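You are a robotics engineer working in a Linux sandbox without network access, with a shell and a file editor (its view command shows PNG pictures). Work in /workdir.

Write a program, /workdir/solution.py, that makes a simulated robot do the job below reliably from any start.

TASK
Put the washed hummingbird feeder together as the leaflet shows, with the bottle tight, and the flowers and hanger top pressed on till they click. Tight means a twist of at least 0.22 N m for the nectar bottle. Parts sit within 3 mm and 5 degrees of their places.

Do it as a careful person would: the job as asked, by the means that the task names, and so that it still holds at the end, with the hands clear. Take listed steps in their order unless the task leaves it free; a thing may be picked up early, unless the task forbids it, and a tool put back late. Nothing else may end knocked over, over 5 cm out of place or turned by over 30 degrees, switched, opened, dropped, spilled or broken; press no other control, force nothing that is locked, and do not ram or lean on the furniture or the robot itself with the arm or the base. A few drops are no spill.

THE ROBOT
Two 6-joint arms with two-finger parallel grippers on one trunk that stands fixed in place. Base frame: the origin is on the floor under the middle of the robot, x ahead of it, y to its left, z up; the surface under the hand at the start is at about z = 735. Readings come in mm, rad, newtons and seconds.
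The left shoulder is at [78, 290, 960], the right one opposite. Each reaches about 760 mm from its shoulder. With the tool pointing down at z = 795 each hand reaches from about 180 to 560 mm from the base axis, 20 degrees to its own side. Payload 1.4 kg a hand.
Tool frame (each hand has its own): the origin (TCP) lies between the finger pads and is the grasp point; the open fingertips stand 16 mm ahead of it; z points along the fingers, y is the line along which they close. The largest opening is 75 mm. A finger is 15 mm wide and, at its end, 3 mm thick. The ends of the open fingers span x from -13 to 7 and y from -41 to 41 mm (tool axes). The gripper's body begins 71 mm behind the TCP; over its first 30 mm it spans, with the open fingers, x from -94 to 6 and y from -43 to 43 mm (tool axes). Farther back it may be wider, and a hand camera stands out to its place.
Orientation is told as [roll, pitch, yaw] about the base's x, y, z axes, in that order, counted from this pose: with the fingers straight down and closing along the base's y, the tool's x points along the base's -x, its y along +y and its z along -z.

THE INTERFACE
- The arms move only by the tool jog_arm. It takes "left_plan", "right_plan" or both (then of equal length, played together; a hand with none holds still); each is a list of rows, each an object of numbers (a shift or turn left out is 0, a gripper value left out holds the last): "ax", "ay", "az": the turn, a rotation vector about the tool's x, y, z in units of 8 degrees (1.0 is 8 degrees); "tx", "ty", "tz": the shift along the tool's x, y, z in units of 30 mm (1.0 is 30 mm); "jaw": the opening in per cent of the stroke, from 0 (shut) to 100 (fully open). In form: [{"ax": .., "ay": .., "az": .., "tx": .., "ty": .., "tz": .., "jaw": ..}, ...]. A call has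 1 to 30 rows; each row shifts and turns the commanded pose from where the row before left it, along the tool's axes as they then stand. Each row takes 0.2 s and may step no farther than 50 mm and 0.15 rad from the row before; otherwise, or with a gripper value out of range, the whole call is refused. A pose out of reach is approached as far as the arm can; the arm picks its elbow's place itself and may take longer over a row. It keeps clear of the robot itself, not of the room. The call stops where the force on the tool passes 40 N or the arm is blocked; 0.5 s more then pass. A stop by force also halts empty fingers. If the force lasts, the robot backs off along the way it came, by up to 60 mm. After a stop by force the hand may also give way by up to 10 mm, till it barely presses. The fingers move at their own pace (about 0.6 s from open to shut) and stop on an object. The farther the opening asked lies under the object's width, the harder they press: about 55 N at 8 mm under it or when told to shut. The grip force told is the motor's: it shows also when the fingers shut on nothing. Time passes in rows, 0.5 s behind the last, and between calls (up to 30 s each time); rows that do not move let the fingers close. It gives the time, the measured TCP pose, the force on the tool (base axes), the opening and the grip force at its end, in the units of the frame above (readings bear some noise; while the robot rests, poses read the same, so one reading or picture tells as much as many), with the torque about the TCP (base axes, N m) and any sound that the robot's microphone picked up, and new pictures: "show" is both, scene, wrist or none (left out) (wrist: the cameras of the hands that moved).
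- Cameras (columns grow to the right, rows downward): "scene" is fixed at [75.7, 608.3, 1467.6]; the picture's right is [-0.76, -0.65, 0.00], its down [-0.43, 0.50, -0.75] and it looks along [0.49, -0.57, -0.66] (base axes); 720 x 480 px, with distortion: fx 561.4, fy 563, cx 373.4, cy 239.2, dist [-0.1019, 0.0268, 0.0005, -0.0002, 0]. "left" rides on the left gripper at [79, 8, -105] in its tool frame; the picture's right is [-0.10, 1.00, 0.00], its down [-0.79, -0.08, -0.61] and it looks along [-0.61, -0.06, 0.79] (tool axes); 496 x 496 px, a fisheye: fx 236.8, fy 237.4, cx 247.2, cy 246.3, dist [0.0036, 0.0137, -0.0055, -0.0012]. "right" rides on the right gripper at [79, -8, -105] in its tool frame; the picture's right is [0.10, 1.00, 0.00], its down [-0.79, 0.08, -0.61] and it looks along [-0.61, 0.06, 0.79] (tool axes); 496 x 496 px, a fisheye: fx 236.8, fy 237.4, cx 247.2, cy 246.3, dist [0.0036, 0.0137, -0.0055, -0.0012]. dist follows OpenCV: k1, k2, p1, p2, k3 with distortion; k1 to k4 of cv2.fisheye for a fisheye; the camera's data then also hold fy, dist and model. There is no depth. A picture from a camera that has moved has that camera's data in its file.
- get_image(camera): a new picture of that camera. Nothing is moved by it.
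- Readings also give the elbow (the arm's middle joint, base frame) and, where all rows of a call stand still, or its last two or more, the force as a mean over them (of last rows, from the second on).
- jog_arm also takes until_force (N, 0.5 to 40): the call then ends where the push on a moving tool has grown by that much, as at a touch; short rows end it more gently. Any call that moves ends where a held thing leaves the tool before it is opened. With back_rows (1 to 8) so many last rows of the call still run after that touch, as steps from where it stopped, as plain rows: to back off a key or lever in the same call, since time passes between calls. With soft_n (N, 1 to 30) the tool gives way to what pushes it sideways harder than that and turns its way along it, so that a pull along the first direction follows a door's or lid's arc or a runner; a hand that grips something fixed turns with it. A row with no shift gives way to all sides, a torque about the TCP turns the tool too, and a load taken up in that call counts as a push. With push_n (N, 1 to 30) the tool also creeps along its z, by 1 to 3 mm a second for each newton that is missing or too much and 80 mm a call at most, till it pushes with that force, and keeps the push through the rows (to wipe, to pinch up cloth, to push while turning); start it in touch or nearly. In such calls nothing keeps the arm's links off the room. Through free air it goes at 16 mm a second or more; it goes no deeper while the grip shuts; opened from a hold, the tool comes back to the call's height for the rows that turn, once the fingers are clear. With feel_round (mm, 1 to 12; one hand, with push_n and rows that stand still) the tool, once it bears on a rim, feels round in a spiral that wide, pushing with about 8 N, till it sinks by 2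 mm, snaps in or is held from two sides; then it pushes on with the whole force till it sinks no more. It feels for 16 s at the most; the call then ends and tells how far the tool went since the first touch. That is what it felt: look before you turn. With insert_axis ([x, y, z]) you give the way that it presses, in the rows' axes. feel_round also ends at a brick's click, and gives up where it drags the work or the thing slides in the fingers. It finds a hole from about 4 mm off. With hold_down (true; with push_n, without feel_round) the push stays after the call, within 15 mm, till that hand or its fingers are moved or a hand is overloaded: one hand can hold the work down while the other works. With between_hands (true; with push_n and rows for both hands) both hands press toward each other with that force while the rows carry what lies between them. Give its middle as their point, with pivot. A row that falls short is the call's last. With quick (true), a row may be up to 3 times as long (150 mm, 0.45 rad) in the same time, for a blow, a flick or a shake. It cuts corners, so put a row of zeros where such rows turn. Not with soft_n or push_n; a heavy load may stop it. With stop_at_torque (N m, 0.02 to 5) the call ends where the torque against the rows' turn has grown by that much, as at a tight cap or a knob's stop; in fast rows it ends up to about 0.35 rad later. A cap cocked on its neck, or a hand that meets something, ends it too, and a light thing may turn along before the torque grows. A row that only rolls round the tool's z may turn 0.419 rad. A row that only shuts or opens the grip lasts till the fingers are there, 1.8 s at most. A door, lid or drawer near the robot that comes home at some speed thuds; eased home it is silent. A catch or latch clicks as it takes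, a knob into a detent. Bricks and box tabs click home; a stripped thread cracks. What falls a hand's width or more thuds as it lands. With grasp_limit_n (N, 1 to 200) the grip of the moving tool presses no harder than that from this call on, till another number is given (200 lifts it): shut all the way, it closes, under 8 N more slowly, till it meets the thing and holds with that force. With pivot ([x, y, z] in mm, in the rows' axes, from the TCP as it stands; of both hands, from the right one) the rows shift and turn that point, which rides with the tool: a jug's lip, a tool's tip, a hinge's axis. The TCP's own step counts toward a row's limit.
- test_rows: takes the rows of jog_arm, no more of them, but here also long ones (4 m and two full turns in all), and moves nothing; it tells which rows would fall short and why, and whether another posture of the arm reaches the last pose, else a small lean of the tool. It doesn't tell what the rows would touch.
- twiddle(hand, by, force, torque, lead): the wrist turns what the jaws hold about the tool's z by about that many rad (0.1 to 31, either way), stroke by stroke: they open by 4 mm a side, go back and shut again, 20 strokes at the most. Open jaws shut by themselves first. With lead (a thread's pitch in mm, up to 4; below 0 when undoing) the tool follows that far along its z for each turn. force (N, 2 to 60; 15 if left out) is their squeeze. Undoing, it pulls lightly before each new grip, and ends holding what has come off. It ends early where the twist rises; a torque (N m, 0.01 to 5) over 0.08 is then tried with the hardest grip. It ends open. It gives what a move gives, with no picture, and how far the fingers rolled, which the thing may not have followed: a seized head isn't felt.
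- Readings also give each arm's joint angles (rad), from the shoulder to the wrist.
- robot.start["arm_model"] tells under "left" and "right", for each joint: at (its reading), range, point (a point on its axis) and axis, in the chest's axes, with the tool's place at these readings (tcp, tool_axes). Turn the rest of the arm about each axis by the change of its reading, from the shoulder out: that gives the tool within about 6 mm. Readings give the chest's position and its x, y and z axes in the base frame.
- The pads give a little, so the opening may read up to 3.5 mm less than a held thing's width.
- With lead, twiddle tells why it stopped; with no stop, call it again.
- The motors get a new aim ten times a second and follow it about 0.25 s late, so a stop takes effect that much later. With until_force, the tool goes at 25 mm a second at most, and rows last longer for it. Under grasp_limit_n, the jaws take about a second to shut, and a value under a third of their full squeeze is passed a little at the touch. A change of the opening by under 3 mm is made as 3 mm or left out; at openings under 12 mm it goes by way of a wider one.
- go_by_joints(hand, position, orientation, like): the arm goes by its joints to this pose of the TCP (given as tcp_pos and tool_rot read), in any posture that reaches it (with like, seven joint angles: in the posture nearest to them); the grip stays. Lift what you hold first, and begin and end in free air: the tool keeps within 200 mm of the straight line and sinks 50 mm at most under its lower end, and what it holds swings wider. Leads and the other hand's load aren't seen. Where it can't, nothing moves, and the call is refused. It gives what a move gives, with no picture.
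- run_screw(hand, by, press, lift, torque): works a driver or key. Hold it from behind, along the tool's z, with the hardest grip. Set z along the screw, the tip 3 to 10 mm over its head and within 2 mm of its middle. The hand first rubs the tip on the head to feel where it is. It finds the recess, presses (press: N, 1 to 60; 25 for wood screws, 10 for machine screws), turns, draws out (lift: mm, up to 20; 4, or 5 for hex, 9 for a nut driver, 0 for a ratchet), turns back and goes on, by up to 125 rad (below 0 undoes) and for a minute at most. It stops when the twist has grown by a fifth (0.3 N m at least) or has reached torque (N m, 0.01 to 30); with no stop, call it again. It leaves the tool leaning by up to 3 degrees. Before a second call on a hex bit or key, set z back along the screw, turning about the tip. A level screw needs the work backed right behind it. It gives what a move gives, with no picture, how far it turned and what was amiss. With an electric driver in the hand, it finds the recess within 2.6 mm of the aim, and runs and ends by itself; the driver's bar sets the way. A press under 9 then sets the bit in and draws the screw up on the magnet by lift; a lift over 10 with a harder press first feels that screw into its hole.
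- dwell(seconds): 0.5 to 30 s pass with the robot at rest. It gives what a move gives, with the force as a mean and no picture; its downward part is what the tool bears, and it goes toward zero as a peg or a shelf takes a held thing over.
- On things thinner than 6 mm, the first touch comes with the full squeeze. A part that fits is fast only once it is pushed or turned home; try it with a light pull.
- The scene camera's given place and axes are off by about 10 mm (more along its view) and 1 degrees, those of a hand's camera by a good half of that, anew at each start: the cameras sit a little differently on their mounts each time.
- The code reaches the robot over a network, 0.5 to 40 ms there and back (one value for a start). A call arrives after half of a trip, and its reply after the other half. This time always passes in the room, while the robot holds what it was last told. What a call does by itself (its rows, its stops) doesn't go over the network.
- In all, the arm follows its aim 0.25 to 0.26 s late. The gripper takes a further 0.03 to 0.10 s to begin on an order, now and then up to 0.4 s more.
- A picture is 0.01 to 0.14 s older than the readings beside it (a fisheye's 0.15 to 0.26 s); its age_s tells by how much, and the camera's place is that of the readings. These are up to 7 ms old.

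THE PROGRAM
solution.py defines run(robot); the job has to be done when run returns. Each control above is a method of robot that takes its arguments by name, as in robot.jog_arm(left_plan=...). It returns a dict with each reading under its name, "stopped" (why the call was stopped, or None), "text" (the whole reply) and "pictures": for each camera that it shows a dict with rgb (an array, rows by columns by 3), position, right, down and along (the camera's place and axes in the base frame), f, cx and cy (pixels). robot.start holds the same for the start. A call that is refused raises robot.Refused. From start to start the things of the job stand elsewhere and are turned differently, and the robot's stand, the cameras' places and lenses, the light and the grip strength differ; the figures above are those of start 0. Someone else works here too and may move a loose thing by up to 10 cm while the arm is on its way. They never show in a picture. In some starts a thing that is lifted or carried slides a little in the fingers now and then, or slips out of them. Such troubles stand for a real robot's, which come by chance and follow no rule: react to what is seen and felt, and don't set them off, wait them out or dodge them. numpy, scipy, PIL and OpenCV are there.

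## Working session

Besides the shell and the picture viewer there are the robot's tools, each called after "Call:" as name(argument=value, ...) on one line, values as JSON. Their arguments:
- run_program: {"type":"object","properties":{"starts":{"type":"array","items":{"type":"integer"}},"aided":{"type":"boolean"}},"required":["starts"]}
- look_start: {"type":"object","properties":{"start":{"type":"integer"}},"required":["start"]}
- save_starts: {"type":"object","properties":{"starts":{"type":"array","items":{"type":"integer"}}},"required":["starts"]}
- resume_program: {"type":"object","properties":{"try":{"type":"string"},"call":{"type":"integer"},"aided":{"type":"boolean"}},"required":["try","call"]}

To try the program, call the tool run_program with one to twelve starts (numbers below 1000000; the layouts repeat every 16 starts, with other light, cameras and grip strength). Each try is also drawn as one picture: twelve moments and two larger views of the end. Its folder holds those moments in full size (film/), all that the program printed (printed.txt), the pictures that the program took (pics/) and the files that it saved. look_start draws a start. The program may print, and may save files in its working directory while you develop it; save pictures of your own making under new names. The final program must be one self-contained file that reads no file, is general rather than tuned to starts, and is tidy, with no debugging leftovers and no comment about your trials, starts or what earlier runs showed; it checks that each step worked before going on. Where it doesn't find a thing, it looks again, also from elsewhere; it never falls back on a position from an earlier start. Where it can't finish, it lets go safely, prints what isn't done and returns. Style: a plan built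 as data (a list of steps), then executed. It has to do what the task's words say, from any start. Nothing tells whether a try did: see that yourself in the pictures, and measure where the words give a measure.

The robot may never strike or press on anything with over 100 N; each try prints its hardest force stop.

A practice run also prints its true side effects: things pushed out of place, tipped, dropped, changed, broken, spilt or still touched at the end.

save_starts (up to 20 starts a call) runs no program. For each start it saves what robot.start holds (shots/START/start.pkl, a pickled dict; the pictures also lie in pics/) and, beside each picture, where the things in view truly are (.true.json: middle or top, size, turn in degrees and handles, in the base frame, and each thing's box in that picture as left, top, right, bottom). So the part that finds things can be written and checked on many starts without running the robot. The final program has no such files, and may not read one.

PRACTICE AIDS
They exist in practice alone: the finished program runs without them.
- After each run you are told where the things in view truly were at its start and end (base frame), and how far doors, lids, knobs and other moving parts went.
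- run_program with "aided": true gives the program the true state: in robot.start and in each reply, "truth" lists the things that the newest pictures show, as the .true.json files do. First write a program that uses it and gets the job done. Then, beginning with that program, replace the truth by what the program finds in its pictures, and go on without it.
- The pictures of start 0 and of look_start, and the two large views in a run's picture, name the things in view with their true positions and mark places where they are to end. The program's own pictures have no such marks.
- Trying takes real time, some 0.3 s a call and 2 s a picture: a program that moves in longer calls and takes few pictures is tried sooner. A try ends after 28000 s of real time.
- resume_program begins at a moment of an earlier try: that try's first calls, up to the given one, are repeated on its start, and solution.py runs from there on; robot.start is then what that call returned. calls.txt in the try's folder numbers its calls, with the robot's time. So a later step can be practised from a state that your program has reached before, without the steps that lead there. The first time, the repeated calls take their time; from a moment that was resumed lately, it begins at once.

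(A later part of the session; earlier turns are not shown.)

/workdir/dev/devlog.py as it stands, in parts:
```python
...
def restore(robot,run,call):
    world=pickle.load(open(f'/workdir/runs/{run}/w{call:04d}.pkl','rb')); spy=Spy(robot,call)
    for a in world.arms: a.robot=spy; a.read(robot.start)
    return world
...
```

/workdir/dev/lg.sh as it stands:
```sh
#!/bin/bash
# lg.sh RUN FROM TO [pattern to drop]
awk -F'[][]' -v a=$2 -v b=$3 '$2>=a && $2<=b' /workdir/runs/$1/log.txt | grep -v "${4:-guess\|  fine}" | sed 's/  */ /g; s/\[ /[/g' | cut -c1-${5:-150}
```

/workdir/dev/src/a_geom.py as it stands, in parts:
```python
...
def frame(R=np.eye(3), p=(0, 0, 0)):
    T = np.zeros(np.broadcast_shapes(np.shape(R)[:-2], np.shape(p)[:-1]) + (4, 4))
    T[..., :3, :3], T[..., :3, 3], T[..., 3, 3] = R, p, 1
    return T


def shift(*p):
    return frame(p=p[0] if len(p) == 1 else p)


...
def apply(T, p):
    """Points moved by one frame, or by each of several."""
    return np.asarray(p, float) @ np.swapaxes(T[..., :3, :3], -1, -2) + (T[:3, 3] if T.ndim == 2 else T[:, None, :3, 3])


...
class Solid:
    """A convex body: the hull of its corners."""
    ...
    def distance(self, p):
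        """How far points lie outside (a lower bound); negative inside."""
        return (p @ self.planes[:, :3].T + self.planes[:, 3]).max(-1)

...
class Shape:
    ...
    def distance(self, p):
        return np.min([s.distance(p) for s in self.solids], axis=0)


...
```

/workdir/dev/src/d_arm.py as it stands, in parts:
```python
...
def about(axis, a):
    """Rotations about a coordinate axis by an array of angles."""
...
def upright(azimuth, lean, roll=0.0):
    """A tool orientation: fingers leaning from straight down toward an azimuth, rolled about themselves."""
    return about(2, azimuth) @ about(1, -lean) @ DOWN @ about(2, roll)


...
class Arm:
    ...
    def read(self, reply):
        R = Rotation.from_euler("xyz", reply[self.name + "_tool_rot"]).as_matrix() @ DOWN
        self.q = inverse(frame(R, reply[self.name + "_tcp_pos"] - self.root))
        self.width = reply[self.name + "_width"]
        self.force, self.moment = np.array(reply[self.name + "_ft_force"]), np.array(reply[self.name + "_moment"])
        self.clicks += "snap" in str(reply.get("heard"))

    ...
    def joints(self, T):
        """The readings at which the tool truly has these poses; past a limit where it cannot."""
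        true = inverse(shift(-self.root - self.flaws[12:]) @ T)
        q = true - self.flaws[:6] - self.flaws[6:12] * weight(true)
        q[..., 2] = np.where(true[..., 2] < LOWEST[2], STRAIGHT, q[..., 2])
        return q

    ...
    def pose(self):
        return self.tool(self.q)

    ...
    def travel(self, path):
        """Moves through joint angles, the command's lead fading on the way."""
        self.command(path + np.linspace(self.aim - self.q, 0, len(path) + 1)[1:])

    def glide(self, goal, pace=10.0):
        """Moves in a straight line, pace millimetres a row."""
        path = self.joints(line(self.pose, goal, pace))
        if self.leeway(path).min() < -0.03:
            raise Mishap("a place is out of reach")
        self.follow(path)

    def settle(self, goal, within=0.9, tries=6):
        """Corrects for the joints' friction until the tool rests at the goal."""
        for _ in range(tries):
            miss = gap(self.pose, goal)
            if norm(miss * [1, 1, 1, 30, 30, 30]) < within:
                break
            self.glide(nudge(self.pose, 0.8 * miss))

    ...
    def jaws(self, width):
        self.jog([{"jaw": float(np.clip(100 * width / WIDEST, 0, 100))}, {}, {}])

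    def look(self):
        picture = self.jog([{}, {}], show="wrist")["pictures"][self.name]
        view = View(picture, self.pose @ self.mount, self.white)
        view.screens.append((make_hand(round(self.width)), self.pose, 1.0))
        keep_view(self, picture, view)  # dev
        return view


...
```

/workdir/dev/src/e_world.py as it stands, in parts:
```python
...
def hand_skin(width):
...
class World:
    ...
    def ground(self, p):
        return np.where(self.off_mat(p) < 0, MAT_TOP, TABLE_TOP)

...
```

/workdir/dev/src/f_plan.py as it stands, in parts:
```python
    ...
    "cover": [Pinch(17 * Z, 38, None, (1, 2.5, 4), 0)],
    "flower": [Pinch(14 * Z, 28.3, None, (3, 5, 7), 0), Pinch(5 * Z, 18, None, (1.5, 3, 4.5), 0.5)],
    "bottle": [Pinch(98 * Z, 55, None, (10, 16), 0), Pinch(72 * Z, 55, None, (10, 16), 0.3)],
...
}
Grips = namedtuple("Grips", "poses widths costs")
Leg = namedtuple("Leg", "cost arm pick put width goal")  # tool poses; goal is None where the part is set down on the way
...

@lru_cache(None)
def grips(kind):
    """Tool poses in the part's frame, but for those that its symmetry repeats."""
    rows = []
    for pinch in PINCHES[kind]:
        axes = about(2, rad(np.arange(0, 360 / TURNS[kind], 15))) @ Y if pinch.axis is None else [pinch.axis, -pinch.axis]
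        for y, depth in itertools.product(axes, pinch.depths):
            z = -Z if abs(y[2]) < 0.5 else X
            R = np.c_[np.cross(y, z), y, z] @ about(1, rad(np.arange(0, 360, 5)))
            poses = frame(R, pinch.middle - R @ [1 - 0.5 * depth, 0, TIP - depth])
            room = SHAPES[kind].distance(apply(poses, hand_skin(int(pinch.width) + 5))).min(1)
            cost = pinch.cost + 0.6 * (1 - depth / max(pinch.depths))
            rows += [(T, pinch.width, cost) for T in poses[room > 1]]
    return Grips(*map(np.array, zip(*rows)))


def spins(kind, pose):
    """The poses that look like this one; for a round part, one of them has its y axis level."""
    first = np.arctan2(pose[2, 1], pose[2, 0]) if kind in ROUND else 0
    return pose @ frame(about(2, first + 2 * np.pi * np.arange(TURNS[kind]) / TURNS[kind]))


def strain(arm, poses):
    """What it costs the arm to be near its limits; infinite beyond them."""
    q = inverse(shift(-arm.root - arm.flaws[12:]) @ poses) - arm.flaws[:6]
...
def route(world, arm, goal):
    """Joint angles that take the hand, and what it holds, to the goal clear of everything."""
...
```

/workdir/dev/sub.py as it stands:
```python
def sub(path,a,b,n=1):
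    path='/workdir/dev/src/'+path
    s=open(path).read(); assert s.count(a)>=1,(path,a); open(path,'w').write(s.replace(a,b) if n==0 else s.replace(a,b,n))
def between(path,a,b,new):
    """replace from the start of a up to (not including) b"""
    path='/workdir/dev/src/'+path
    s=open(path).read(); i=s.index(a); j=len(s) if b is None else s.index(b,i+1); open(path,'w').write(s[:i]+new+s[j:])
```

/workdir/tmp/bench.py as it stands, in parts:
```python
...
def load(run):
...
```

View /workdir/runs/043_start47/film.png

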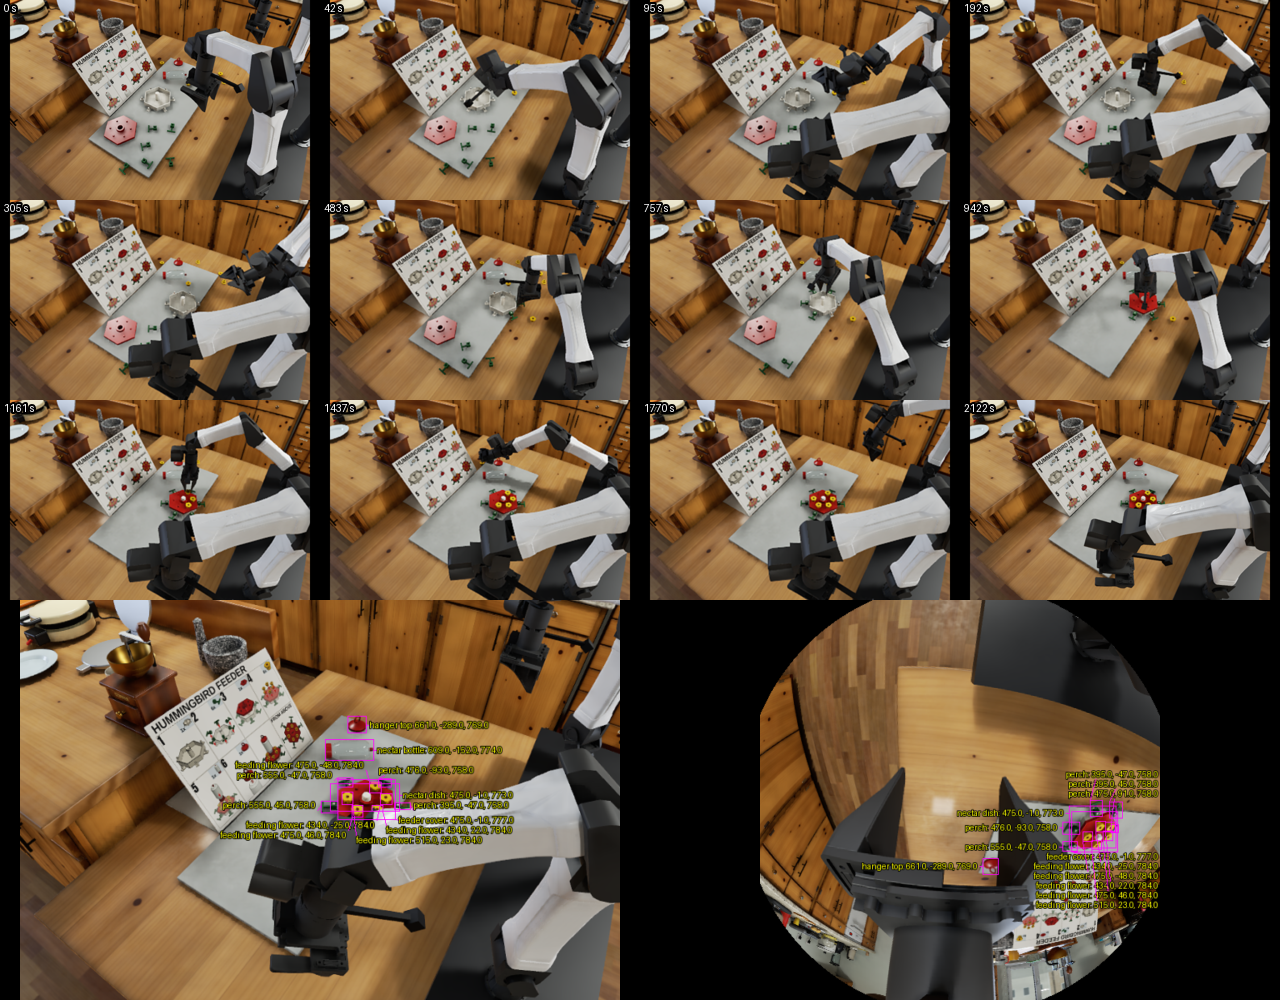

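```bash
cd /workdir; cat > tmp/tk.py <<'E'
import sys,glob,re,numpy as np
pat=sys.argv[1]; kinds=sys.argv[2].split(',')
for f in sorted(glob.glob(f'/workdir/runs/{pat}*/log.txt')):
    for blk in open(f).read().split('==== STEP'):
        m=re.search(r'\[(\d+)\] leg (\w+) \[(.*?)\] (\S+) (\w+) (\S+) (\S+) \[(.*?)\] (\S+) (\S+)',blk)
        if not m or m[2] not in kinds: continue
        at=re.findall(r'  at \[(.*?)\]',blk)
        if not at: continue
        w=re.search(r'width (\S+) (\S+)',blk); raw=re.search(r'raw \[(.*?)\]',blk)
        mis=re.findall(r'MISHAP (.*)',blk)
        bad=bool(mis) or (w and float(w[1])<float(w[2])-2.2) or len(at)>2
        if len(sys.argv)>3 or bad: print(f.split('/')[-2][9:],m[1],m[2],'tilt',round(float(m[4])),'lean',round(float(m[9])),'->',round(float(m[10])),m[7],'raw',' '.join(raw[1].split()),'| at',len(at),' '.join(at[-1].split()[:3]),'| w',w and (w[1],w[2]),[x[:20]+x[45:75] for x in mis] or '')
E
python tmp/tk.py 043 flower,perch,hanger,cover,bottle; echo; python tmp/tk.py 043 flower all | awk '$5>100 || $5<20 && $7>30' | grep -v "\['"
```

```text
2 489 cover tilt 0 lean 25 -> 25 0 raw 0.8 -0.1 -0.6 | at 1 -0.6 1.2 -1.2 | w ('35.70', '38') 
2 755 bottle tilt 91 lean 46 -> 45 0 raw 0.1 -0.3 0.9 | at 2 -3.7 0.7 -11.9 | w None ['the right arm stoppet hand): the force on the tool']
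35 283 perch tilt 3 lean 6 -> 5 0 raw 0.6 1.3 2.7 | at 1 -0.5 0.7 -0.4 | w ('15.20', '15.90') ['the feeder is not wh']
35 317 perch tilt 3 lean 24 -> 25 1 raw -0.8 -0.7 1. | at 1 0.4 0.1 0. | w ('15.20', '15.90') ['the feeder is not wh']
35 341 perch tilt 1 lean 10 -> 10 1 raw 0.8 -1.1 2.6 | at 1 -0.5 -1.3 0.7 | w ('14.80', '15.90') ['the feeder is not wh']
35 368 perch tilt 1 lean 6 -> 5 1 raw -0.2 -0. 0.4 | at 1 -0.7 0. -0.5 | w ('15.20', '15.90') ['the feeder is not wh']
35 393 perch tilt 1 lean 11 -> 10 1 raw -0.2 -0. 0.5 | at 1 0.5 0.3 -0.7 | w ('15.20', '15.90') ['the feeder is not wh']
36 537 cover tilt 1 lean 25 -> 25 0 raw 2.6 0.5 -2.3 | at 3 0.6 -0.8 0.1 | w ('35.70', '38') ['the left arm stoppedhand): the held thing left the']
36 808 bottle tilt 90 lean 33 -> 15 None raw 2.1 -1.2 -3.2 | at 1 7.6 0.4 -1.6 | w None ['a place is out of re']
36 854 bottle tilt 90 lean 44 -> 35 None raw 2.1 -0.4 -3.4 | at 3 -1.3 2. -1. | w ('53.20', '55') 
36 1014 flower tilt 179 lean 49 -> 40 None raw 5.8 2. -2.2 | at 2 -0.6 -0.6 -0.8 | w ('0.00', '18.00') ['the fingers missed t']
36 1033 flower tilt 177 lean 52 -> 40 None raw 6.2 4.5 -2.2 | at 2 -0.5 -0.3 -0.6 | w ('15.40', '18.00') 
36 1104 bottle tilt 89 lean 44 -> 45 0 raw -0. -0.3 1. | at 1 0.4 -0.9 -0.2 | w ('53.20', '55') ['the right arm stoppeht hand): the held thing left ']
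36 1121 bottle tilt 91 lean 46 -> 45 0 raw 0.1 -0.3 0.9 | at 3 -4.3 2.3 -12.4 | w ('55.30', '55') 
36 1497 hanger tilt 0 lean 25 -> 25 0 raw 2.6 1.2 -2. | at 3 -1.3 0.4 -2.6 | w ('4.00', '55') ['the fingers missed t']
37 61 flower tilt 55 lean 13 -> 50 None raw 5.3 2.3 -12.8 | at 3 -0.6 -1.4 -6.8 | w None ['the left arm stoppedhand): the force on the tool p']
37 171 flower tilt 1 lean 16 -> 15 None raw -2.4 -1.1 3. | at 3 -0.1 2.2 0.8 | w ('26.90', '28.30') 
37 327 flower tilt 57 lean 12 -> 45 None raw 3.6 1.2 -12.4 | at 3 0.8 0.2 -3.5 | w ('0.00', '28.30') ['the fingers missed t']
38 463 flower tilt 180 lean 50 -> 40 None raw -3.7 5.5 2.1 | at 1 0.3 0.6 0.8 | w ('15.50', '18.00') 
38 519 flower tilt 179 lean 41 -> 50 None raw 0. 0.1 0.5 | at 1 0.2 0.8 0.1 | w ('26.10', '18.00') ['the fingers missed t']
38 674 bottle tilt 90 lean 45 -> 45 0 raw 0. 0.1 0.5 | at 1 -0.9 0.7 0.5 | w ('53.10', '55') ['the bottle is not wh']
39 504 flower tilt 0 lean 40 -> 40 1 raw 3.3 -1.3 -1.8 | at 3 -2.5 -0.9 -4.4 | w ('26.30', '28.30') ['the flower is not wh']
40 328 perch tilt 1 lean 25 -> 25 0 raw -0.7 -0.9 1. | at 1 -0.7 -0.2 -0.3 | w ('15.10', '15.90') ['the left arm stoppedhand): the held thing left the']
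40 468 cover tilt 1 lean 24 -> 25 0 raw 2.6 -0.2 -2.4 | at 1 -0. 0.3 -1.7 | w ('35.70', '38') 
41 386 perch tilt 1 lean 1 -> 0 0 raw -0.4 0.2 0.9 | at 2 0.1 0.2 -0.3 | w ('15.20', '15.90') ['the right arm stoppet hand): the force on the tool']
41 624 flower tilt 178 lean 40 -> 50 None raw -0.1 -0.1 1. | at 1 1. 0. 1.2 | w ('23.80', '18.00') ['the fingers missed t']
41 638 flower tilt 179 lean 39 -> 50 None raw -0. -0.1 0.5 | at 1 1.8 -0.5 0.2 | w ('15.60', '18.00') 
42 597 flower tilt 179 lean 50 -> 40 None raw 1.3 -0.6 -0.5 | at 1 -0. 0.5 -0.5 | w ('15.50', '18.00') 
42 1092 hanger tilt 2 lean 38 -> 40 0 raw 5.5 3.9 -3.3 | at 1 -0.1 0.7 -0.7 | w ('52.90', '55') ['the hanger is not wh']
45 201 perch tilt 1 lean 25 -> 24 0 raw -0.2 0.3 0.3 | at 3 -0.5 0.1 -0.7 | w ('14.80', '15.90') 
45 268 flower tilt 2 lean 6 -> 5 None raw -1.1 -0.3 1.6 | at 3 0.1 0.6 0.6 | w ('27.00', '28.30') 
45 455 cover tilt 1 lean 26 -> 25 0 raw 1.5 0.2 -1.3 | at 1 0.6 0.7 1.7 | w ('35.70', '38') 
45 572 flower tilt 1 lean 21 -> 20 2 raw 1.5 0.1 -1.3 | at 3 0.1 1. 0.5 | w ('27.00', '28.30') 
45 613 flower tilt 180 lean 50 -> 40 None raw 1. 0.1 -0.3 | at 2 -0.1 0. 0.1 | w ('0.00', '18.00') ['the fingers missed t']
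45 741 flower tilt 180 lean 50 -> 40 None raw 7.6 0.8 -2.3 | at 1 -0.2 0.2 -1.4 | w ('15.60', '18.00') 
46 454 cover tilt 5 lean 32 -> 35 0 raw 10.8 -1.1 -8.1 | at 2 1.3 1.1 0.6 | w ('35.60', '38') 
46 612 flower tilt 0 lean 45 -> 45 1 raw 2.3 0.5 -0.9 | at 1 -0.3 0.8 0.4 | w ('27.50', '28.30') ['the feeder is not wh']
47 419 cover tilt 1 lean 24 -> 25 0 raw 1.8 -0.2 -1.7 | at 3 -0.5 0.1 -3.2 | w ('35.80', '38') 
47 526 flower tilt 180 lean 40 -> 50 None raw -0. 0.1 1. | at 1 0.5 -0.2 -0.6 | w ('16.60', '18.00') ['the flower is gone f']
47 588 flower tilt 179 lean 50 -> 40 None raw 2.4 -0.1 -0.8 | at 1 0.5 -1.2 0.7 | w None ['the right arm stoppet hand): the held thing left t']
47 857 flower tilt 179 lean 50 -> 40 None raw 5.6 -0.5 -2. | at 1 -0.8 -1.3 -0.6 | w None ['the right arm stoppet hand): the held thing left t']
47 877 flower tilt 180 lean 50 -> 40 None raw 6.2 0. -2.1 | at 2 0.2 -0. 0.5 | w ('15.40', '18.00') 

36 1033 flower tilt 177 lean 52 -> 40 None raw 6.2 4.5 -2.2 | at 2 -0.5 -0.3 -0.6 | w ('15.40', '18.00') 
38 463 flower tilt 180 lean 50 -> 40 None raw -3.7 5.5 2.1 | at 1 0.3 0.6 0.8 | w ('15.50', '18.00') 
38 562 flower tilt 179 lean 41 -> 50 None raw 0.1 0.2 1.5 | at 1 -0.5 0.5 0.4 | w ('16.20', '18.00') 
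40 643 flower tilt 4 lean 43 -> 40 1 raw 6.7 1.2 -3.2 | at 1 0.4 -0.5 -0.1 | w ('26.50', '28.30') 
41 638 flower tilt 179 lean 39 -> 50 None raw -0. -0.1 0.5 | at 1 1.8 -0.5 0.2 | w ('15.60', '18.00') 
41 754 flower tilt 1 lean 35 -> 35 0 raw 0. 0. 0. | at 2 0.1 -0.7 0.5 | w ('26.40', '28.30') 
42 597 flower tilt 179 lean 50 -> 40 None raw 1.3 -0.6 -0.5 | at 1 -0. 0.5 -0.5 | w ('15.50', '18.00') 
45 632 flower tilt 179 lean 51 -> 40 None raw 2.9 -0.2 -0.7 | at 1 -0.3 -0.9 -0.8 | w ('16.30', '18.00') 
45 741 flower tilt 180 lean 50 -> 40 None raw 7.6 0.8 -2.3 | at 1 -0.2 0.2 -1.4 | w ('15.60', '18.00') 
47 877 flower tilt 180 lean 50 -> 40 None raw 6.2 0. -2.1 | at 2 0.2 -0. 0.5 | w ('15.40', '18.00') 
```

```bash
cd /workdir; cat dev/sub.py; cp -r dev/src tmp/src_043
python - <<'E'
import sys; sys.path.insert(0,'dev')
from sub import *
between('f_plan','@lru_cache(None)\ndef grips(kind):','def spins(kind, pose):','''@lru_cache(None)
def grips(kind):
    """Tool poses in the part's frame, but for those that its symmetry repeats.

    A grip costs less the farther the hand may be off before the pads miss their hold or meet a wider piece."""
    shape, rows = SHAPES[kind], []
    for pinch in PINCHES[kind]:
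        axes = about(2, rad(np.arange(0, 360 / TURNS[kind], 15))) @ Y if pinch.axis is None else [pinch.axis, -pinch.axis]
        for y, depth in itertools.product(axes, pinch.depths):
            z = -Z if abs(y[2]) < 0.5 else X
            R = np.c_[np.cross(y, z), y, z] @ about(1, rad(np.arange(0, 360, 5)))
            poses = frame(R, pinch.middle - R @ [1 - 0.5 * depth, 0, TIP - depth])
            hand = apply(poses, hand_skin(int(pinch.width) + 5))
            core = pinch.middle + np.outer(np.arange(-20, 20, 0.5), Z)
            core = core[shape.distance(core + y * (pinch.width / 2 - 1.6)) < 0]
            margins = [-PAD.distance(apply(inv(poses), core)).min(1)]
            margins += [s.distance(hand).min(1) for s in shape.solids if abs((s.corners - pinch.middle) @ y).max() > pinch.width / 2 + 3]
            margin = np.min(margins, axis=0)
            good = (shape.distance(hand).min(1) > 1) & (margin > 1.2)
            rows += [(T, pinch.width, pinch.cost + 5 / m - 1) for T, m in zip(poses[good], margin[good].clip(max=6))]
    return Grips(*map(np.array, zip(*rows)))


''')
sub('f_plan','''    "flower": [Pinch(14 * Z, 28.3, None, (3, 5, 7), 0), Pinch(5 * Z, 18, None, (1.5, 3, 4.5), 0.5)],''','''    "flower": [Pinch(14 * Z, 28.3, None, (3, 5, 7), 0), Pinch(3 * Z, 17.4, None, (2, 3.5, 5), 0.5), Pinch(-5 * Z, 17.4, None, (8, 9.5, 11), 0.5)],''')
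sub('f_plan','''Grips = namedtuple(''','''PAD = Solid(np.vstack([box((back, 6), (-50, 50), (z,)) for z, back, _ in FINGER[:4]]))  # what the shutting fingers sweep
Grips = namedtuple(''')
E
cat > tmp/g1.py <<'E'
import sys; sys.path[:0]=['dev/src','dev']
from k_job import *
for kind in PINCHES:
    g=grips(kind); print(kind,len(g.costs))
    for w in np.unique(g.widths):
        m=(g.widths==w)
        a=np.round(np.degrees(np.arctan2(g.poses[:,2,0],-g.poses[:,2,2]))).astype(int)
        print('  ',w,' '.join(f"{k}:{g.costs[m&(a==k)].min():.1f}" for k in range(-180,180,10) if (m&(a==k)).any()))
E
python tmp/g1.py
```

```text
def sub(path,a,b,n=1):
    path='/workdir/dev/src/'+path
    s=open(path).read(); assert s.count(a)>=1,(path,a); open(path,'w').write(s.replace(a,b) if n==0 else s.replace(a,b,n))
def between(path,a,b,new):
    """replace from the start of a up to (not including) b"""
    path='/workdir/dev/src/'+path
    s=open(path).read(); i=s.index(a); j=len(s) if b is None else s.index(b,i+1); open(path,'w').write(s[:i]+new+s[j:])
dish 1464
   21.8 -90:0.0 -80:0.0 -70:0.0 -60:0.0 -50:0.0 -40:0.0 -30:0.0 -20:0.0 -10:0.0 0:0.0 10:0.0 20:0.0 30:0.0 40:0.0 50:0.0 60:0.0 110:0.0
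perch 1001
   6.8 -170:5.0 -160:5.0 -150:5.0 -140:5.0 -130:5.0 -120:5.0 -110:5.0 -100:5.0 -90:5.0 -80:5.0 -70:5.0 -60:5.0 -50:5.0 -40:5.0 -30:5.0 -20:5.0 -10:5.0 0:5.0 10:5.0 20:5.0 30:5.0 40:5.0 50:5.0 60:5.0 70:5.0 80:5.0 90:5.0 100:5.0 110:5.0 120:5.0 130:5.0 140:5.0 150:5.0 160:5.0 170:5.0
   15.0 
   15.9 -170:0.0 -160:0.0 -150:0.0 -140:0.0 -130:0.0 -120:0.0 -110:0.0 -100:0.0 -90:0.0 -80:0.0 -70:0.0 -60:0.0 -50:0.0 -40:0.0 -30:0.0 -20:0.0 -10:0.0 0:0.0 10:0.0 20:0.0 30:0.0 40:0.0 50:0.0 60:0.0 70:0.0 80:0.0 90:0.0 100:0.0 110:0.0 120:0.0 130:0.0 140:0.0 150:0.0 160:0.0 170:0.0
   37.4 -170:4.0 -160:4.0 -150:4.0 -140:4.0 -130:4.0 -120:4.0 -110:4.0 -100:4.0 -90:4.0 -80:4.0 -70:4.0 -60:4.0 -50:4.0 -40:4.0 -30:4.0 -20:4.0 -10:4.0 0:4.0 10:4.0 20:4.0 30:4.0 40:4.0 50:4.0 60:4.0 70:4.0 80:4.0 90:4.0 100:4.0 110:4.0 120:4.0 130:4.0 140:4.0 150:4.0 160:4.0 170:4.0
cover 210
   38 -80:0.4 -70:0.4 -60:0.4 -50:0.4 -40:0.4 -30:0.2 -20:0.2 -10:0.0 0:0.0 10:0.0 20:0.0 30:0.0 40:0.0
flower 268
   18.0 -170:0.5 -160:0.5 -150:0.5 -140:0.5 -130:0.9 120:0.9 130:0.9 140:0.9 150:0.7 160:0.7 170:0.5
   28.3 -170:0.0 -160:0.0 -150:0.0 -140:0.0 -130:0.0 -120:0.0 -110:0.0 -100:0.0 -90:0.0 -80:0.0 -70:0.0 -60:0.0 -50:0.0 -40:0.0 -30:0.0 -20:0.0 -10:0.0 0:0.0 10:0.0 20:0.0 30:0.0 40:0.0 50:0.0 60:0.0 70:0.0 80:0.0 90:0.0 100:0.0 110:0.0 120:0.0 130:0.0 140:0.0 150:0.0 160:0.0 170:0.0
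bottle 231
   55 -150:0.2 -140:0.0 -130:0.0 -120:0.0 -110:0.0 -100:0.0 -90:0.0 -80:0.0 -70:0.0 -60:0.0 -50:0.0 -40:0.0 -30:0.0 -20:0.0 -10:0.0 0:0.0 10:0.0 20:0.0 30:0.0 40:0.0 50:0.0 60:0.0 70:0.0 80:0.0 90:0.0 100:0.0 110:0.0 120:0.0 130:0.0 140:0.5 150:0.5
hanger 216
   55 -170:0.0 -160:0.0 -150:0.0 -140:0.0 -130:0.0 -120:0.0 -110:0.0 -100:0.0 -90:0.0 -80:0.0 -70:0.0 -60:0.0 -50:0.0 -40:0.0 -30:0.0 -20:0.0 -10:0.0 0:0.0 10:0.0 20:0.0 30:0.0 40:0.0 50:0.0 60:0.0 70:0.0 80:0.0 90:0.0 100:0.0 110:0.0 120:0.0 130:0.0 140:0.0 150:0.0 160:0.0 170:0.0Traceback (most recent call last):
  File "<stdin>", line 3, in <module>
  File "/workdir/dev/sub.py", line 7, in between
    s=open(path).read(); i=s.index(a); j=len(s) if b is None else s.index(b,i+1); open(path,'w').write(s[:i]+new+s[j:])
      ~~~~^^^^^^
FileNotFoundError: [Errno 2] No such file or directory: '/workdir/dev/src/f_plan'
```

```bash
cd /workdir; sed -i "s#path='/workdir/dev/src/'+path#path='/workdir/dev/src/'+path.removesuffix('.py')+'.py'#" dev/sub.py
python - <<'E'
import sys; sys.path.insert(0,'dev')
from sub import *
between('f_plan','@lru_cache(None)\ndef grips(kind):','def spins(kind, pose):','''@lru_cache(None)
def grips(kind):
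    """Tool poses in the part's frame, but for those that its symmetry repeats.

    A grip costs less the farther the hand may be off before the pads miss their hold or meet a wider piece."""
    shape, rows = SHAPES[kind], []
    for pinch in PINCHES[kind]:
        axes = about(2, rad(np.arange(0, 360 / TURNS[kind], 15))) @ Y if pinch.axis is None else [pinch.axis, -pinch.axis]
        for y, depth in itertools.product(axes, pinch.depths):
            z = -Z if abs(y[2]) < 0.5 else X
            R = np.c_[np.cross(y, z), y, z] @ about(1, rad(np.arange(0, 360, 5)))
            poses = frame(R, pinch.middle - R @ [1 - 0.5 * depth, 0, TIP - depth])
            hand = apply(poses, hand_skin(int(pinch.width) + 5))
            core = pinch.middle + np.outer(np.arange(-20, 20, 0.5), Z)
            core = core[shape.distance(core + y * (pinch.width / 2 - 1.6)) < 0]
            margins = [-PAD.distance(apply(inv(poses), core)).min(1)]
            margins += [s.distance(hand).min(1) for s in shape.solids if abs((s.corners - pinch.middle) @ y).max() > pinch.width / 2 + 3]
            margin = np.min(margins, axis=0)
            good = (shape.distance(hand).min(1) > 1) & (margin > 1.2)
            rows += [(T, pinch.width, pinch.cost + 5 / m - 1) for T, m in zip(poses[good], margin[good].clip(max=5))]
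    return Grips(*map(np.array, zip(*rows)))


''')
sub('f_plan','''    "flower": [Pinch(14 * Z, 28.3, None, (3, 5, 7), 0), Pinch(5 * Z, 18, None, (1.5, 3, 4.5), 0.5)],''','''    "flower": [Pinch(14 * Z, 28.3, None, (3, 5, 7), 0), Pinch(3 * Z, 17.4, None, (2, 3.5, 5), 0.5), Pinch(-5 * Z, 17.4, None, (8, 9.5, 11), 0.5)],''')
sub('f_plan','''Grips = namedtuple(''','''PAD = Solid(np.vstack([box((back, 6), (-50, 50), (z,)) for z, back, _ in FINGER[:4]]))  # what the shutting fingers sweep
Grips = namedtuple(''')
E
python tmp/g1.py | cut -c1-400
```

```text
dish 1458
   21.8 -90:0.3 -80:0.0 -70:0.0 -60:0.0 -50:0.0 -40:0.0 -30:0.0 -20:0.0 -10:0.0 0:0.0 10:0.0 20:0.0 30:0.0 40:0.0 50:0.0 60:1.3 110:1.8
perch 990
   6.8 -170:5.6 -160:5.6 -150:5.5 -140:5.3 -130:5.5 -120:5.7 -110:6.0 -100:6.5 -90:7.3 -80:6.6 -70:6.1 -60:5.8 -50:5.6 -40:5.5 -30:5.4 -20:5.6 -10:5.6 0:5.5 10:5.6 20:5.6 30:5.5 40:5.5 50:5.6 60:5.8 70:6.1 80:6.6 90:7.3 100:6.5 110:6.0 120:5.7 130:5.5 140:5.3 150:5.4 160:5.6 170:5.8
   15.0 
   15.9 -170:0.0 -160:0.0 -150:0.0 -140:0.0 -130:0.0 -120:0.0 -110:0.0 -100:0.0 -90:0.0 -80:0.0 -70:0.0 -60:0.0 -50:0.0 -40:0.0 -30:0.0 -20:0.0 -10:0.0 0:0.0 10:0.0 20:0.0 30:0.0 40:0.0 50:0.0 60:0.0 70:0.0 80:0.0 90:0.0 100:0.0 110:0.0 120:0.0 130:0.0 140:0.0 150:0.0 160:0.0 170:0.0
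   37.4 -170:4.0 -160:4.1 -150:4.2 -140:4.3 -130:4.5 -120:4.7 -110:5.0 -100:5.4 -90:6.3 -80:5.5 -70:5.0 -60:4.7 -50:4.5 -40:4.3 -30:4.2 -20:4.2 -10:4.1 0:4.1 10:4.1 20:4.2 30:4.2 40:4.3 50:4.5 60:4.7 70:5.0 80:5.5 90:6.3 100:5.4 110:4.9 120:4.5 130:4.3 140:4.2 150:4.1 160:4.0 170:4.0
cover 210
   38 -80:2.8 -70:2.6 -60:2.1 -50:1.4 -40:0.9 -30:0.5 -20:0.2 -10:0.0 0:0.0 10:0.0 20:0.2 30:0.4 40:0.6
flower 427
   17.4 -170:0.5 -160:0.6 -150:0.7 -140:0.8 -130:0.9 -120:1.1 -110:0.9 -100:1.0 0:3.4 10:1.7 20:2.7 50:3.3 60:1.6 70:0.9 80:0.6 90:0.5 100:0.6 110:0.6 120:0.7 130:0.6 140:0.8 150:0.7 160:0.6 170:0.6
   28.3 -170:0.0 -160:0.0 -150:0.0 -140:0.0 -130:0.0 -120:0.0 -110:0.0 -100:0.0 -90:0.0 -80:0.0 -70:0.0 -60:0.0 -50:0.0 -40:0.0 -30:0.0 -20:0.0 -10:0.0 0:0.0 10:0.0 20:0.0 30:0.0 40:0.0 50:0.0 60:0.0 70:0.0 80:0.0 90:0.0 100:0.0 110:0.0 120:0.0 130:0.0 140:0.0 150:0.0 160:0.0 170:0.0
bottle 231
   55 -150:0.0 -140:0.0 -130:0.0 -120:0.0 -110:0.0 -100:0.0 -90:0.0 -80:0.0 -70:0.0 -60:0.0 -50:0.0 -40:0.0 -30:0.0 -20:0.0 -10:0.0 0:0.0 10:0.0 20:0.0 30:0.0 40:0.0 50:0.0 60:0.0 70:0.0 80:0.0 90:0.0 100:0.0 110:0.0 120:0.0 130:0.0 140:0.3 150:0.3
hanger 201
   55 -170:0.0 -160:0.0 -150:0.1 -140:0.1 -130:0.2 -120:0.3 -110:0.5 -100:0.7 -90:1.0 -80:0.7 -70:0.4 -60:0.3 -50:0.1 -40:0.0 -30:0.0 -20:0.0 -10:0.0 0:0.0 10:0.0 20:0.0 30:0.1 40:0.1 50:0.2 60:0.3 70:0.5 80:0.7 90:1.0 100:0.7 110:0.4 120:0.3 130:0.1 140:0.0 150:0.0 160:0.0 170:0.0
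```

```bash
cd /workdir; export OMP_NUM_THREADS=1 OPENBLAS_NUM_THREADS=1; grep -h " flaws \|STEP tune\|STEP put the six" runs/043_start36/log.txt | head -16 | sed 's/  */ /g' | cut -c1-150; python tmp/c1.py 043_start36 277 left 165 262 | awk '{print}' | python -c "
import sys,re
rows=[]
for l in sys.stdin:
    q=eval(l.split(' q ')[1].split(' w ')[0]); rows.append((q[2],l.split(' dq')[0],q))
for r in sorted(rows)[:9]: print(r)"; python tmp/c1.py 043_start36 277 right 262 277 | cut -c1-130
```

```text
[27] flaws left 8 1.43 [0.4 0.5 0.4 0.4 0.7 0.2] [ 2.9 -0.8 0.7 2.3 0.8 2.9] [ 12.3 -29.3 0.6] [0. 0. 0. 0. 0. 0.]
[46] flaws right 8 1.96 [0.8 1. 0.5 0.9 0.5 0.7] [ 2.1 -0.5 0.3 2.1 0.2 -3.3] [ 35.8 -23.7 2.8] [0. 0. 0. 0. 0. 0.]
[164] ==== STEP tune the arms to the work t 399.40 cpu 122 wall 741
[184] flaws left 4 40.07 [11.1 0.8 0.7 0.5 0.7 0.3] [ 2.9 -1.1 1.2 2.3 0.8 3. ] [ 13. -30.6 -0.9] [0. 0.5 0. 0. 0. 0.1]
[184] ==== STEP tune the arms to the work t 444.60 cpu 127 wall 772
[202] flaws left 4 2.17 [0.9 0.6 0.9 0.6 0.7 0.3] [ 2.7 -0.6 0.2 2.6 0.6 2.8] [ 11.5 -28.1 -1.1] [52.4 2.2 0. 0. 0. -0.4]
[202] ==== STEP tune the arms to the work t 492.10 cpu 133 wall 810
[220] flaws left 0 0 [0.9 0.6 0.9 0.6 0.7 0.3] [ 2.9 -0.8 0.7 2.3 0.8 2.9] [ 12.3 -29.3 0.6] [0. 0. 0. 0. 0. 0.]
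[220] ==== STEP tune the arms to the work t 537.50 cpu 139 wall 841
[238] flaws left 5 1.88 [0.6 0.8 1. 0.8 0.6 0.3] [ 2.7 -0.6 0.5 2.5 0.6 2.9] [ 11.5 -29.1 -0.5] [52.2 3.1 0. 0. 0. -0.2]
[259] ==== STEP tune the arms to the work t 617.40 cpu 148 wall 900
[277] flaws right 8 3.40 [1.1 1.1 1. 0.8 1.1 0.7] [ 1.9 -0.6 0.5 1.9 0.3 -3.5] [ 33.2 -22.5 -0. ] [ 0.6 -0.5 0. 0. 0. -0.1]
[277] ==== STEP put the six perches on their pegs t 666.90 cpu 155 wall 942
[316] ==== STEP put the six perches on their pegs t 732.40 cpu 164 wall 1006
[373] ==== STEP put the six perches on their pegs t 841.20 cpu 176 wall 1104
[403] ==== STEP put the six perches on their pegs t 897.90 cpu 183 wall 1153
(0.47, '202 0.13 [12. -4.  2.]', [-0.64, 1.15, 0.47, 1.29, 0.07, 0.78])
(0.49, '181 0.09 [ 7.6 -2.8  0.8]', [-0.48, 1.2, 0.49, 1.36, -0.01, -1.79])
(0.55, '238 0.11 [6.2 0.4 2.7]', [-0.55, 1.18, 0.55, 1.22, -0.07, -1.15])
(0.61, '220 0.11 [ 1.7 -1.7 -0.1]', [-0.88, 1.05, 0.61, 1.34, -0.03, 1.06])
(0.88, '184 0.15 [26.2 -0.4  2.6]', [-0.91, 0.99, 0.88, 1.09, -0.13, 1.73])
(0.88, '218 0.08 [-3.9 -2.  -0.5]', [-0.32, 0.91, 0.88, 0.97, 0.21, -1.6])
(0.93, '236 0.11 [3.9 2.  3.2]', [-0.73, 0.88, 0.93, 1.23, -0.03, 1.73])
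(1.08, '200 0.14 [25.  -0.4  0.2]', [-0.53, 0.81, 1.08, 1.22, -0.03, -1.85])
(1.59, '223 0.22 [24.7 15.3 16.1]', [-0.78, 0.57, 1.59, 0.46, 0.02, 0.22])
262 0.55 [-1.4  0.9  1. ] dq [-0.1, 0.13, 0.1, -0.28, 0.12, -0.11] q [0.63, 0.45, 1.8, 0.28, 0.03, -0.03] w [9.1, 5.39, 0.78]
264 0.67 [-1.9  0.4  1.4] dq [-0.1, 0.39, 0.24, -0.88, 0.27, -0.4] q [1.18, 0.75, 1.73, 0.14, 0.66, -1.47] w [10.45, 4.65, 0.65]
266 0.71 [-0.2 -1.4  0.1] dq [0.55, 0.06, 0.27, -0.38, 0.69, 0.24] q [0.86, 0.76, 1.02, 1.18, 0.0, -1.42] w [11.22, 5.33, 0.24]
268 0.71 [3.8 0.4 1.9] dq [0.29, -4.91, 9.92, -5.53, 0.28, 0.14] q [0.4, 1.18, 0.46, 1.38, -0.04, 1.12] w [13.02, 5.16, 0.15]
270 0.53 [-0.2  0.   1.6] dq [0.26, 0.32, 0.42, -0.84, 0.42, -0.0] q [0.86, 0.09, 2.37, -0.17, 0.59, 1.74] w [5.96, 5.18, 1.11]
272 0.48 [ 0.3  1.3 -0.2] dq [0.02, -0.24, 0.47, -0.34, 0.06, -0.54] q [1.09, -0.03, 2.74, -0.41, 0.6, -1.49] w [3.94, 4.17, 1.0]
274 0.44 [ 0.3 -0.6  1.2] dq [0.0, 0.32, 0.03, -0.21, -0.05, -0.29] q [0.35, -0.22, 2.6, 0.12, -0.45, -1.73] w [3.33, 5.22, 0.91]
277 0.43 [ 0.5 -0.9  0.7] dq [0.08, 0.32, -0.1, -0.05, -0.08, 0.03] q [-0.03, -0.02, 2.72, -0.03, -0.57, 1.52] w [3.67, 3.84, 0.62
```

```bash
cd /workdir; export OMP_NUM_THREADS=1 OPENBLAS_NUM_THREADS=1; cat dev/pv.py | head -20; python - <<'E'
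import sys,pickle
sys.path[:0]=['dev/src','dev']
from k_job import *
for run,c,wc in (('043_start2',773,755),('043_start36',1140,1121)):
    import glob
    f=[f for f in sorted(glob.glob(f'runs/{run}/p*.pkl')) if int(f[-8:-4])<=c][-1]
    d=pickle.load(open(f,'rb')); w=pickle.load(open([f for f in sorted(glob.glob(f'runs/{run}/w*.pkl')) if int(f[-8:-4])<=wc][-1],'rb'))
    arm=[a for a in w.arms if a.name==d['arm']][0]
    T=d['hand']; p=apply(T,hand_skin(69)); print(f,T.round(2).tolist(),arm.joints(T).round(2).tolist(),w.mat[:3,3])
    h=p[:,2]-w.ground(p); k=np.argsort(h)[:4]; print(h[k],hand_skin(69)[k],p[k])
    print([(t['name'],t['centre'],t['yaw']) for t in d['truth'] if 'bottle' in t['name'] or 'hanger' in t['name']])
E
python dev/pv.py 043_start2 757-773; dev/lg.sh 043_start36 1121 1145 | grep "at \|width"
```

```text
"""pv.py RUN call call ... : montage of the program's pictures"""
import sys,pickle,glob,cv2,numpy as np
sys.path.insert(0,'/workdir/dev'); import dbg
a=sys.argv[2:]; files=sorted(glob.glob(f'/workdir/runs/{sys.argv[1]}/p[0-9]*.pkl')); n=[int(f[-8:-4]) for f in files]
pick=[]
for x in a:
    lo,hi=(x.split('-')+[x])[:2]; pick+=[f for f,k in zip(files,n) if int(lo)<=k<=int(hi)]
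ims=[]
for f in pick:
    im=np.ascontiguousarray(pickle.load(open(f,'rb'))['picture']['rgb'][:400,:,::-1]); cv2.putText(im,f[-8:-4],(5,20),0,.6,(0,255,255),2); ims.append(im)
dbg.grid(ims,min(3,len(ims)))
runs/043_start2/p0773.pkl [[-0.34, 0.86, -0.37, 312.5], [0.58, 0.5, 0.64, -263.96], [0.74, 0.0, -0.68, 775.26], [0.0, 0.0, 0.0, 1.0]] [-0.21, 0.98, 1.71, 1.17, -0.55, 0.66] [569.  28. 747.]
[10.8 12.9 12.9 13. ] [[-81.1  48.  -62. ]
 [-94.  -48.  -62. ]
 [-94.  -36.  -62. ]
 [-94.  -12.  -62. ]] [[ 404.7 -326.5  757.8]
 [ 326.3 -382.5  747.9]
 [ 336.7 -376.4  747.9]
 [ 357.4 -364.3  748. ]]
[('nectar bottle', [301.0, -225.0, 763.0], 31.0), ('hanger top', [634.0, -330.0, 766.0], -168.0)]
runs/043_start36/p1137.pkl [[-0.4, 0.82, -0.41, 367.2], [0.56, 0.57, 0.6, -231.01], [0.72, 0.01, -0.69, 772.93], [0.0, 0.0, 0.0, 1.0]] [-0.12, 0.97, 1.69, 1.03, -0.6, 0.75] [577.1  78.9 747. ]
[12.3 12.3 12.5 12.6] [[-94. -48. -62.]
 [-94. -36. -62.]
 [-94. -12. -62.]
 [-94.  12. -62.]] [[ 390.8 -348.4  747.3]
 [ 400.6 -341.5  747.3]
 [ 420.3 -327.7  747.5]
 [ 440.  -314.   747.6]]
[('nectar bottle', [332.0, -193.0, 763.0], 33.0), ('hanger top', [606.0, -127.0, 769.0], -35.0)]
[1132] at [-1.6 1.8 -5.1 1. 0.5 0.8]
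[1137] at [-1. 1.7 -10.4 1.5 1.4 1. ]
[1142] at [-4.3 2.3 -12.4 -3.6 -2.1 0.4]
[1143] width 55.30 55
```

View /workdir/tmp/v.png

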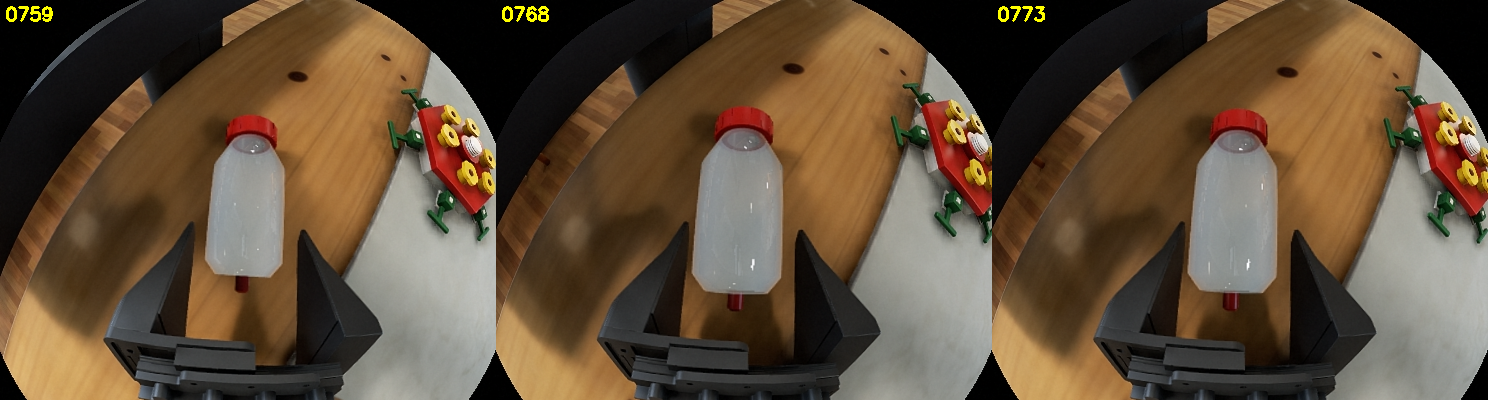

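```bash
cd /workdir; cat > solution.py <<'E'
import sys; sys.path[:0]=['/workdir/dev/src','/workdir/dev']
from k_job import *
import devlog,pickle
def run(robot):
    w=devlog.restore(robot,'043_start2',224); arm=w.arms[1]
    for a in w.arms: a.aim=a.q; a.adrift=True
    T=pickle.load(open('/workdir/runs/043_start2/p0773.pkl','rb'))['hand']
    for name,move,width in (('moved',shift(-40,-70,0),69),):
        G=move@T
        arm.jaws(width)
        go(w,arm,shift(40*Z)@G)
        arm.settle(shift(10*Z)@G)
        for k in range(12):
            arm.glide(shift(-3*Z)@arm.pose if k else arm.pose)
            p=apply(arm.pose,hand_skin(69))
            print(name,arm.pose[:3,3],p[:,2].min().round(1),arm.force,(arm.moment*1000).round())
            if arm.force[2]>6: break
        left=w.arms[0]
        left.travel(route(w,left,frame(upright(rad(-60),rad(50)),(380,-70,830))))
        v=left.look(); cv2.imwrite('side.png',v.rgb[...,::-1])
        cv2.imwrite('scene.png',robot.get_image(camera='scene')['pictures']['scene']['rgb'][...,::-1])
E
```

```text
(no output)
```

Call:
resume_program(try="043_start2", call=194)

```text
start 2: the program ran to its end; ended at 534 s after 24 calls; force stops 0; side effects: none; picture: runs/046_start2/film.png
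truly, at the start (base frame, mm): nectar dish middle [637.0, 108.0, 773.0], turned 89.0 degrees; feeder cover middle [640.0, 285.0, 758.0], turned -90.0 degrees; perch middle [509.0, 328.0, 754.0], turned 166.0 degrees; perch middle [592.0, 416.0, 747.0], turned 11.0 degrees; perch middle [481.0, 162.0, 754.0], turned 80.0 degrees; perch middle [431.0, 381.0, 754.0], turned 89.0 degrees; perch middle [389.0, 315.0, 747.0], turned -90.0 degrees; perch middle [377.0, 227.0, 742.0], turned -160.0 degrees; feeding flower middle [500.0, -82.0, 755.0], turned -121.0 degrees; feeding flower middle [394.0, -201.0, 744.0], turned -140.0 degrees; feeding flower middle [536.0, -302.0, 755.0], turned 20.0 degrees; feeding flower middle [433.0, -352.0, 743.0], turned -143.0 degrees; feeding flower middle [548.0, -221.0, 755.0], turned -18.0 degrees; feeding flower middle [418.0, -303.0, 755.0], turned -1.0 degrees; nectar bottle middle [631.0, -115.0, 774.0], turned 108.0 degrees; hanger top middle [634.0, -330.0, 766.0], turned -168.0 degrees
truly, at the end (base frame, mm): nectar dish middle [475.0, 1.0, 773.0], turned 90.0 degrees; feeder cover middle [640.0, 285.0, 758.0], turned -90.0 degrees; perch middle [509.0, 328.0, 754.0], turned 166.0 degrees; perch middle [592.0, 416.0, 747.0], turned 11.0 degrees; perch middle [481.0, 162.0, 754.0], turned 80.0 degrees; perch middle [389.0, 315.0, 747.0], turned -90.0 degrees; perch middle [377.0, 227.0, 742.0], turned -160.0 degrees; feeding flower middle [472.0, -242.0, 755.0], turned -127.0 degrees; feeding flower middle [394.0, -201.0, 744.0], turned -140.0 degrees; feeding flower middle [536.0, -302.0, 755.0], turned 20.0 degrees; feeding flower middle [433.0, -352.0, 743.0], turned -143.0 degrees; feeding flower middle [548.0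, -221.0, 755.0], turned -18.0 degrees; feeding flower middle [418.0, -303.0, 755.0], turned -1.0 degrees; nectar bottle middle [631.0, -115.0, 774.0], turned 110.0 degrees; hanger top middle [634.0, -330.0, 766.0], turned -168.0 degrees; grey drying board middle [570.0, 40.0, 741.0], turned -90.0 degrees
moved [ 272.4 -334.   784.9] 757.7 [-0.1  0.3 -0.5] [10. 60. 10.]
moved [ 272.8 -334.2  783.7] 756.4 [-1.8  1.1  0.7] [-20.   0. -40.]
moved [ 272.9 -334.5  781.5] 754.8 [-0.6  0.7  1.1] [ 10.  10. -30.]
moved [ 272.9 -334.5  777.9] 750.7 [0.  0.7 0.3] [10.  0. 10.]
moved [ 272.9 -334.3  775.2] 748.2 [-0.1  1.3  0.1] [ 0. 30. 10.]
moved [ 272.8 -334.6  771.9] 744.9 [-2.1  0.5  0.6] [ 20. -20. -30.]
moved [ 272.8 -334.4  768.9] 741.9 [-0.7 -0.7 -0.3] [ 0. 20.  0.]
moved [ 273.  -334.7  769. ] 742.0 [ 0.2 -1.   1.8] [-290. -110.   60.]
moved [ 272.9 -334.6  768.9] 741.9 [-0.4  0.6  4.3] [-470. -160.   50.]
moved [ 273.1 -334.4  768.9] 741.9 [0.8 0.5 5. ] [-530. -170.   80.]
moved [ 273.8 -334.4  769.2] 741.2 [0.1 0.9 6.7] [-710. -230.  180.]
```

```bash
cd /workdir; python - <<'E'
import cv2,numpy as np
a=cv2.imread('runs/046_start2/side.png'); b=cv2.imread('runs/046_start2/scene.png')
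print(a.shape,b.shape)
cv2.imwrite('tmp/v.png',np.hstack([cv2.resize(a[:300,60:440],None,fx=2,fy=2,interpolation=cv2.INTER_CUBIC),cv2.resize(b[60:260,480:700],None,fx=3,fy=3,interpolation=cv2.INTER_CUBIC)]))
E
```

```text
(496, 496, 3) (480, 720, 3)
```

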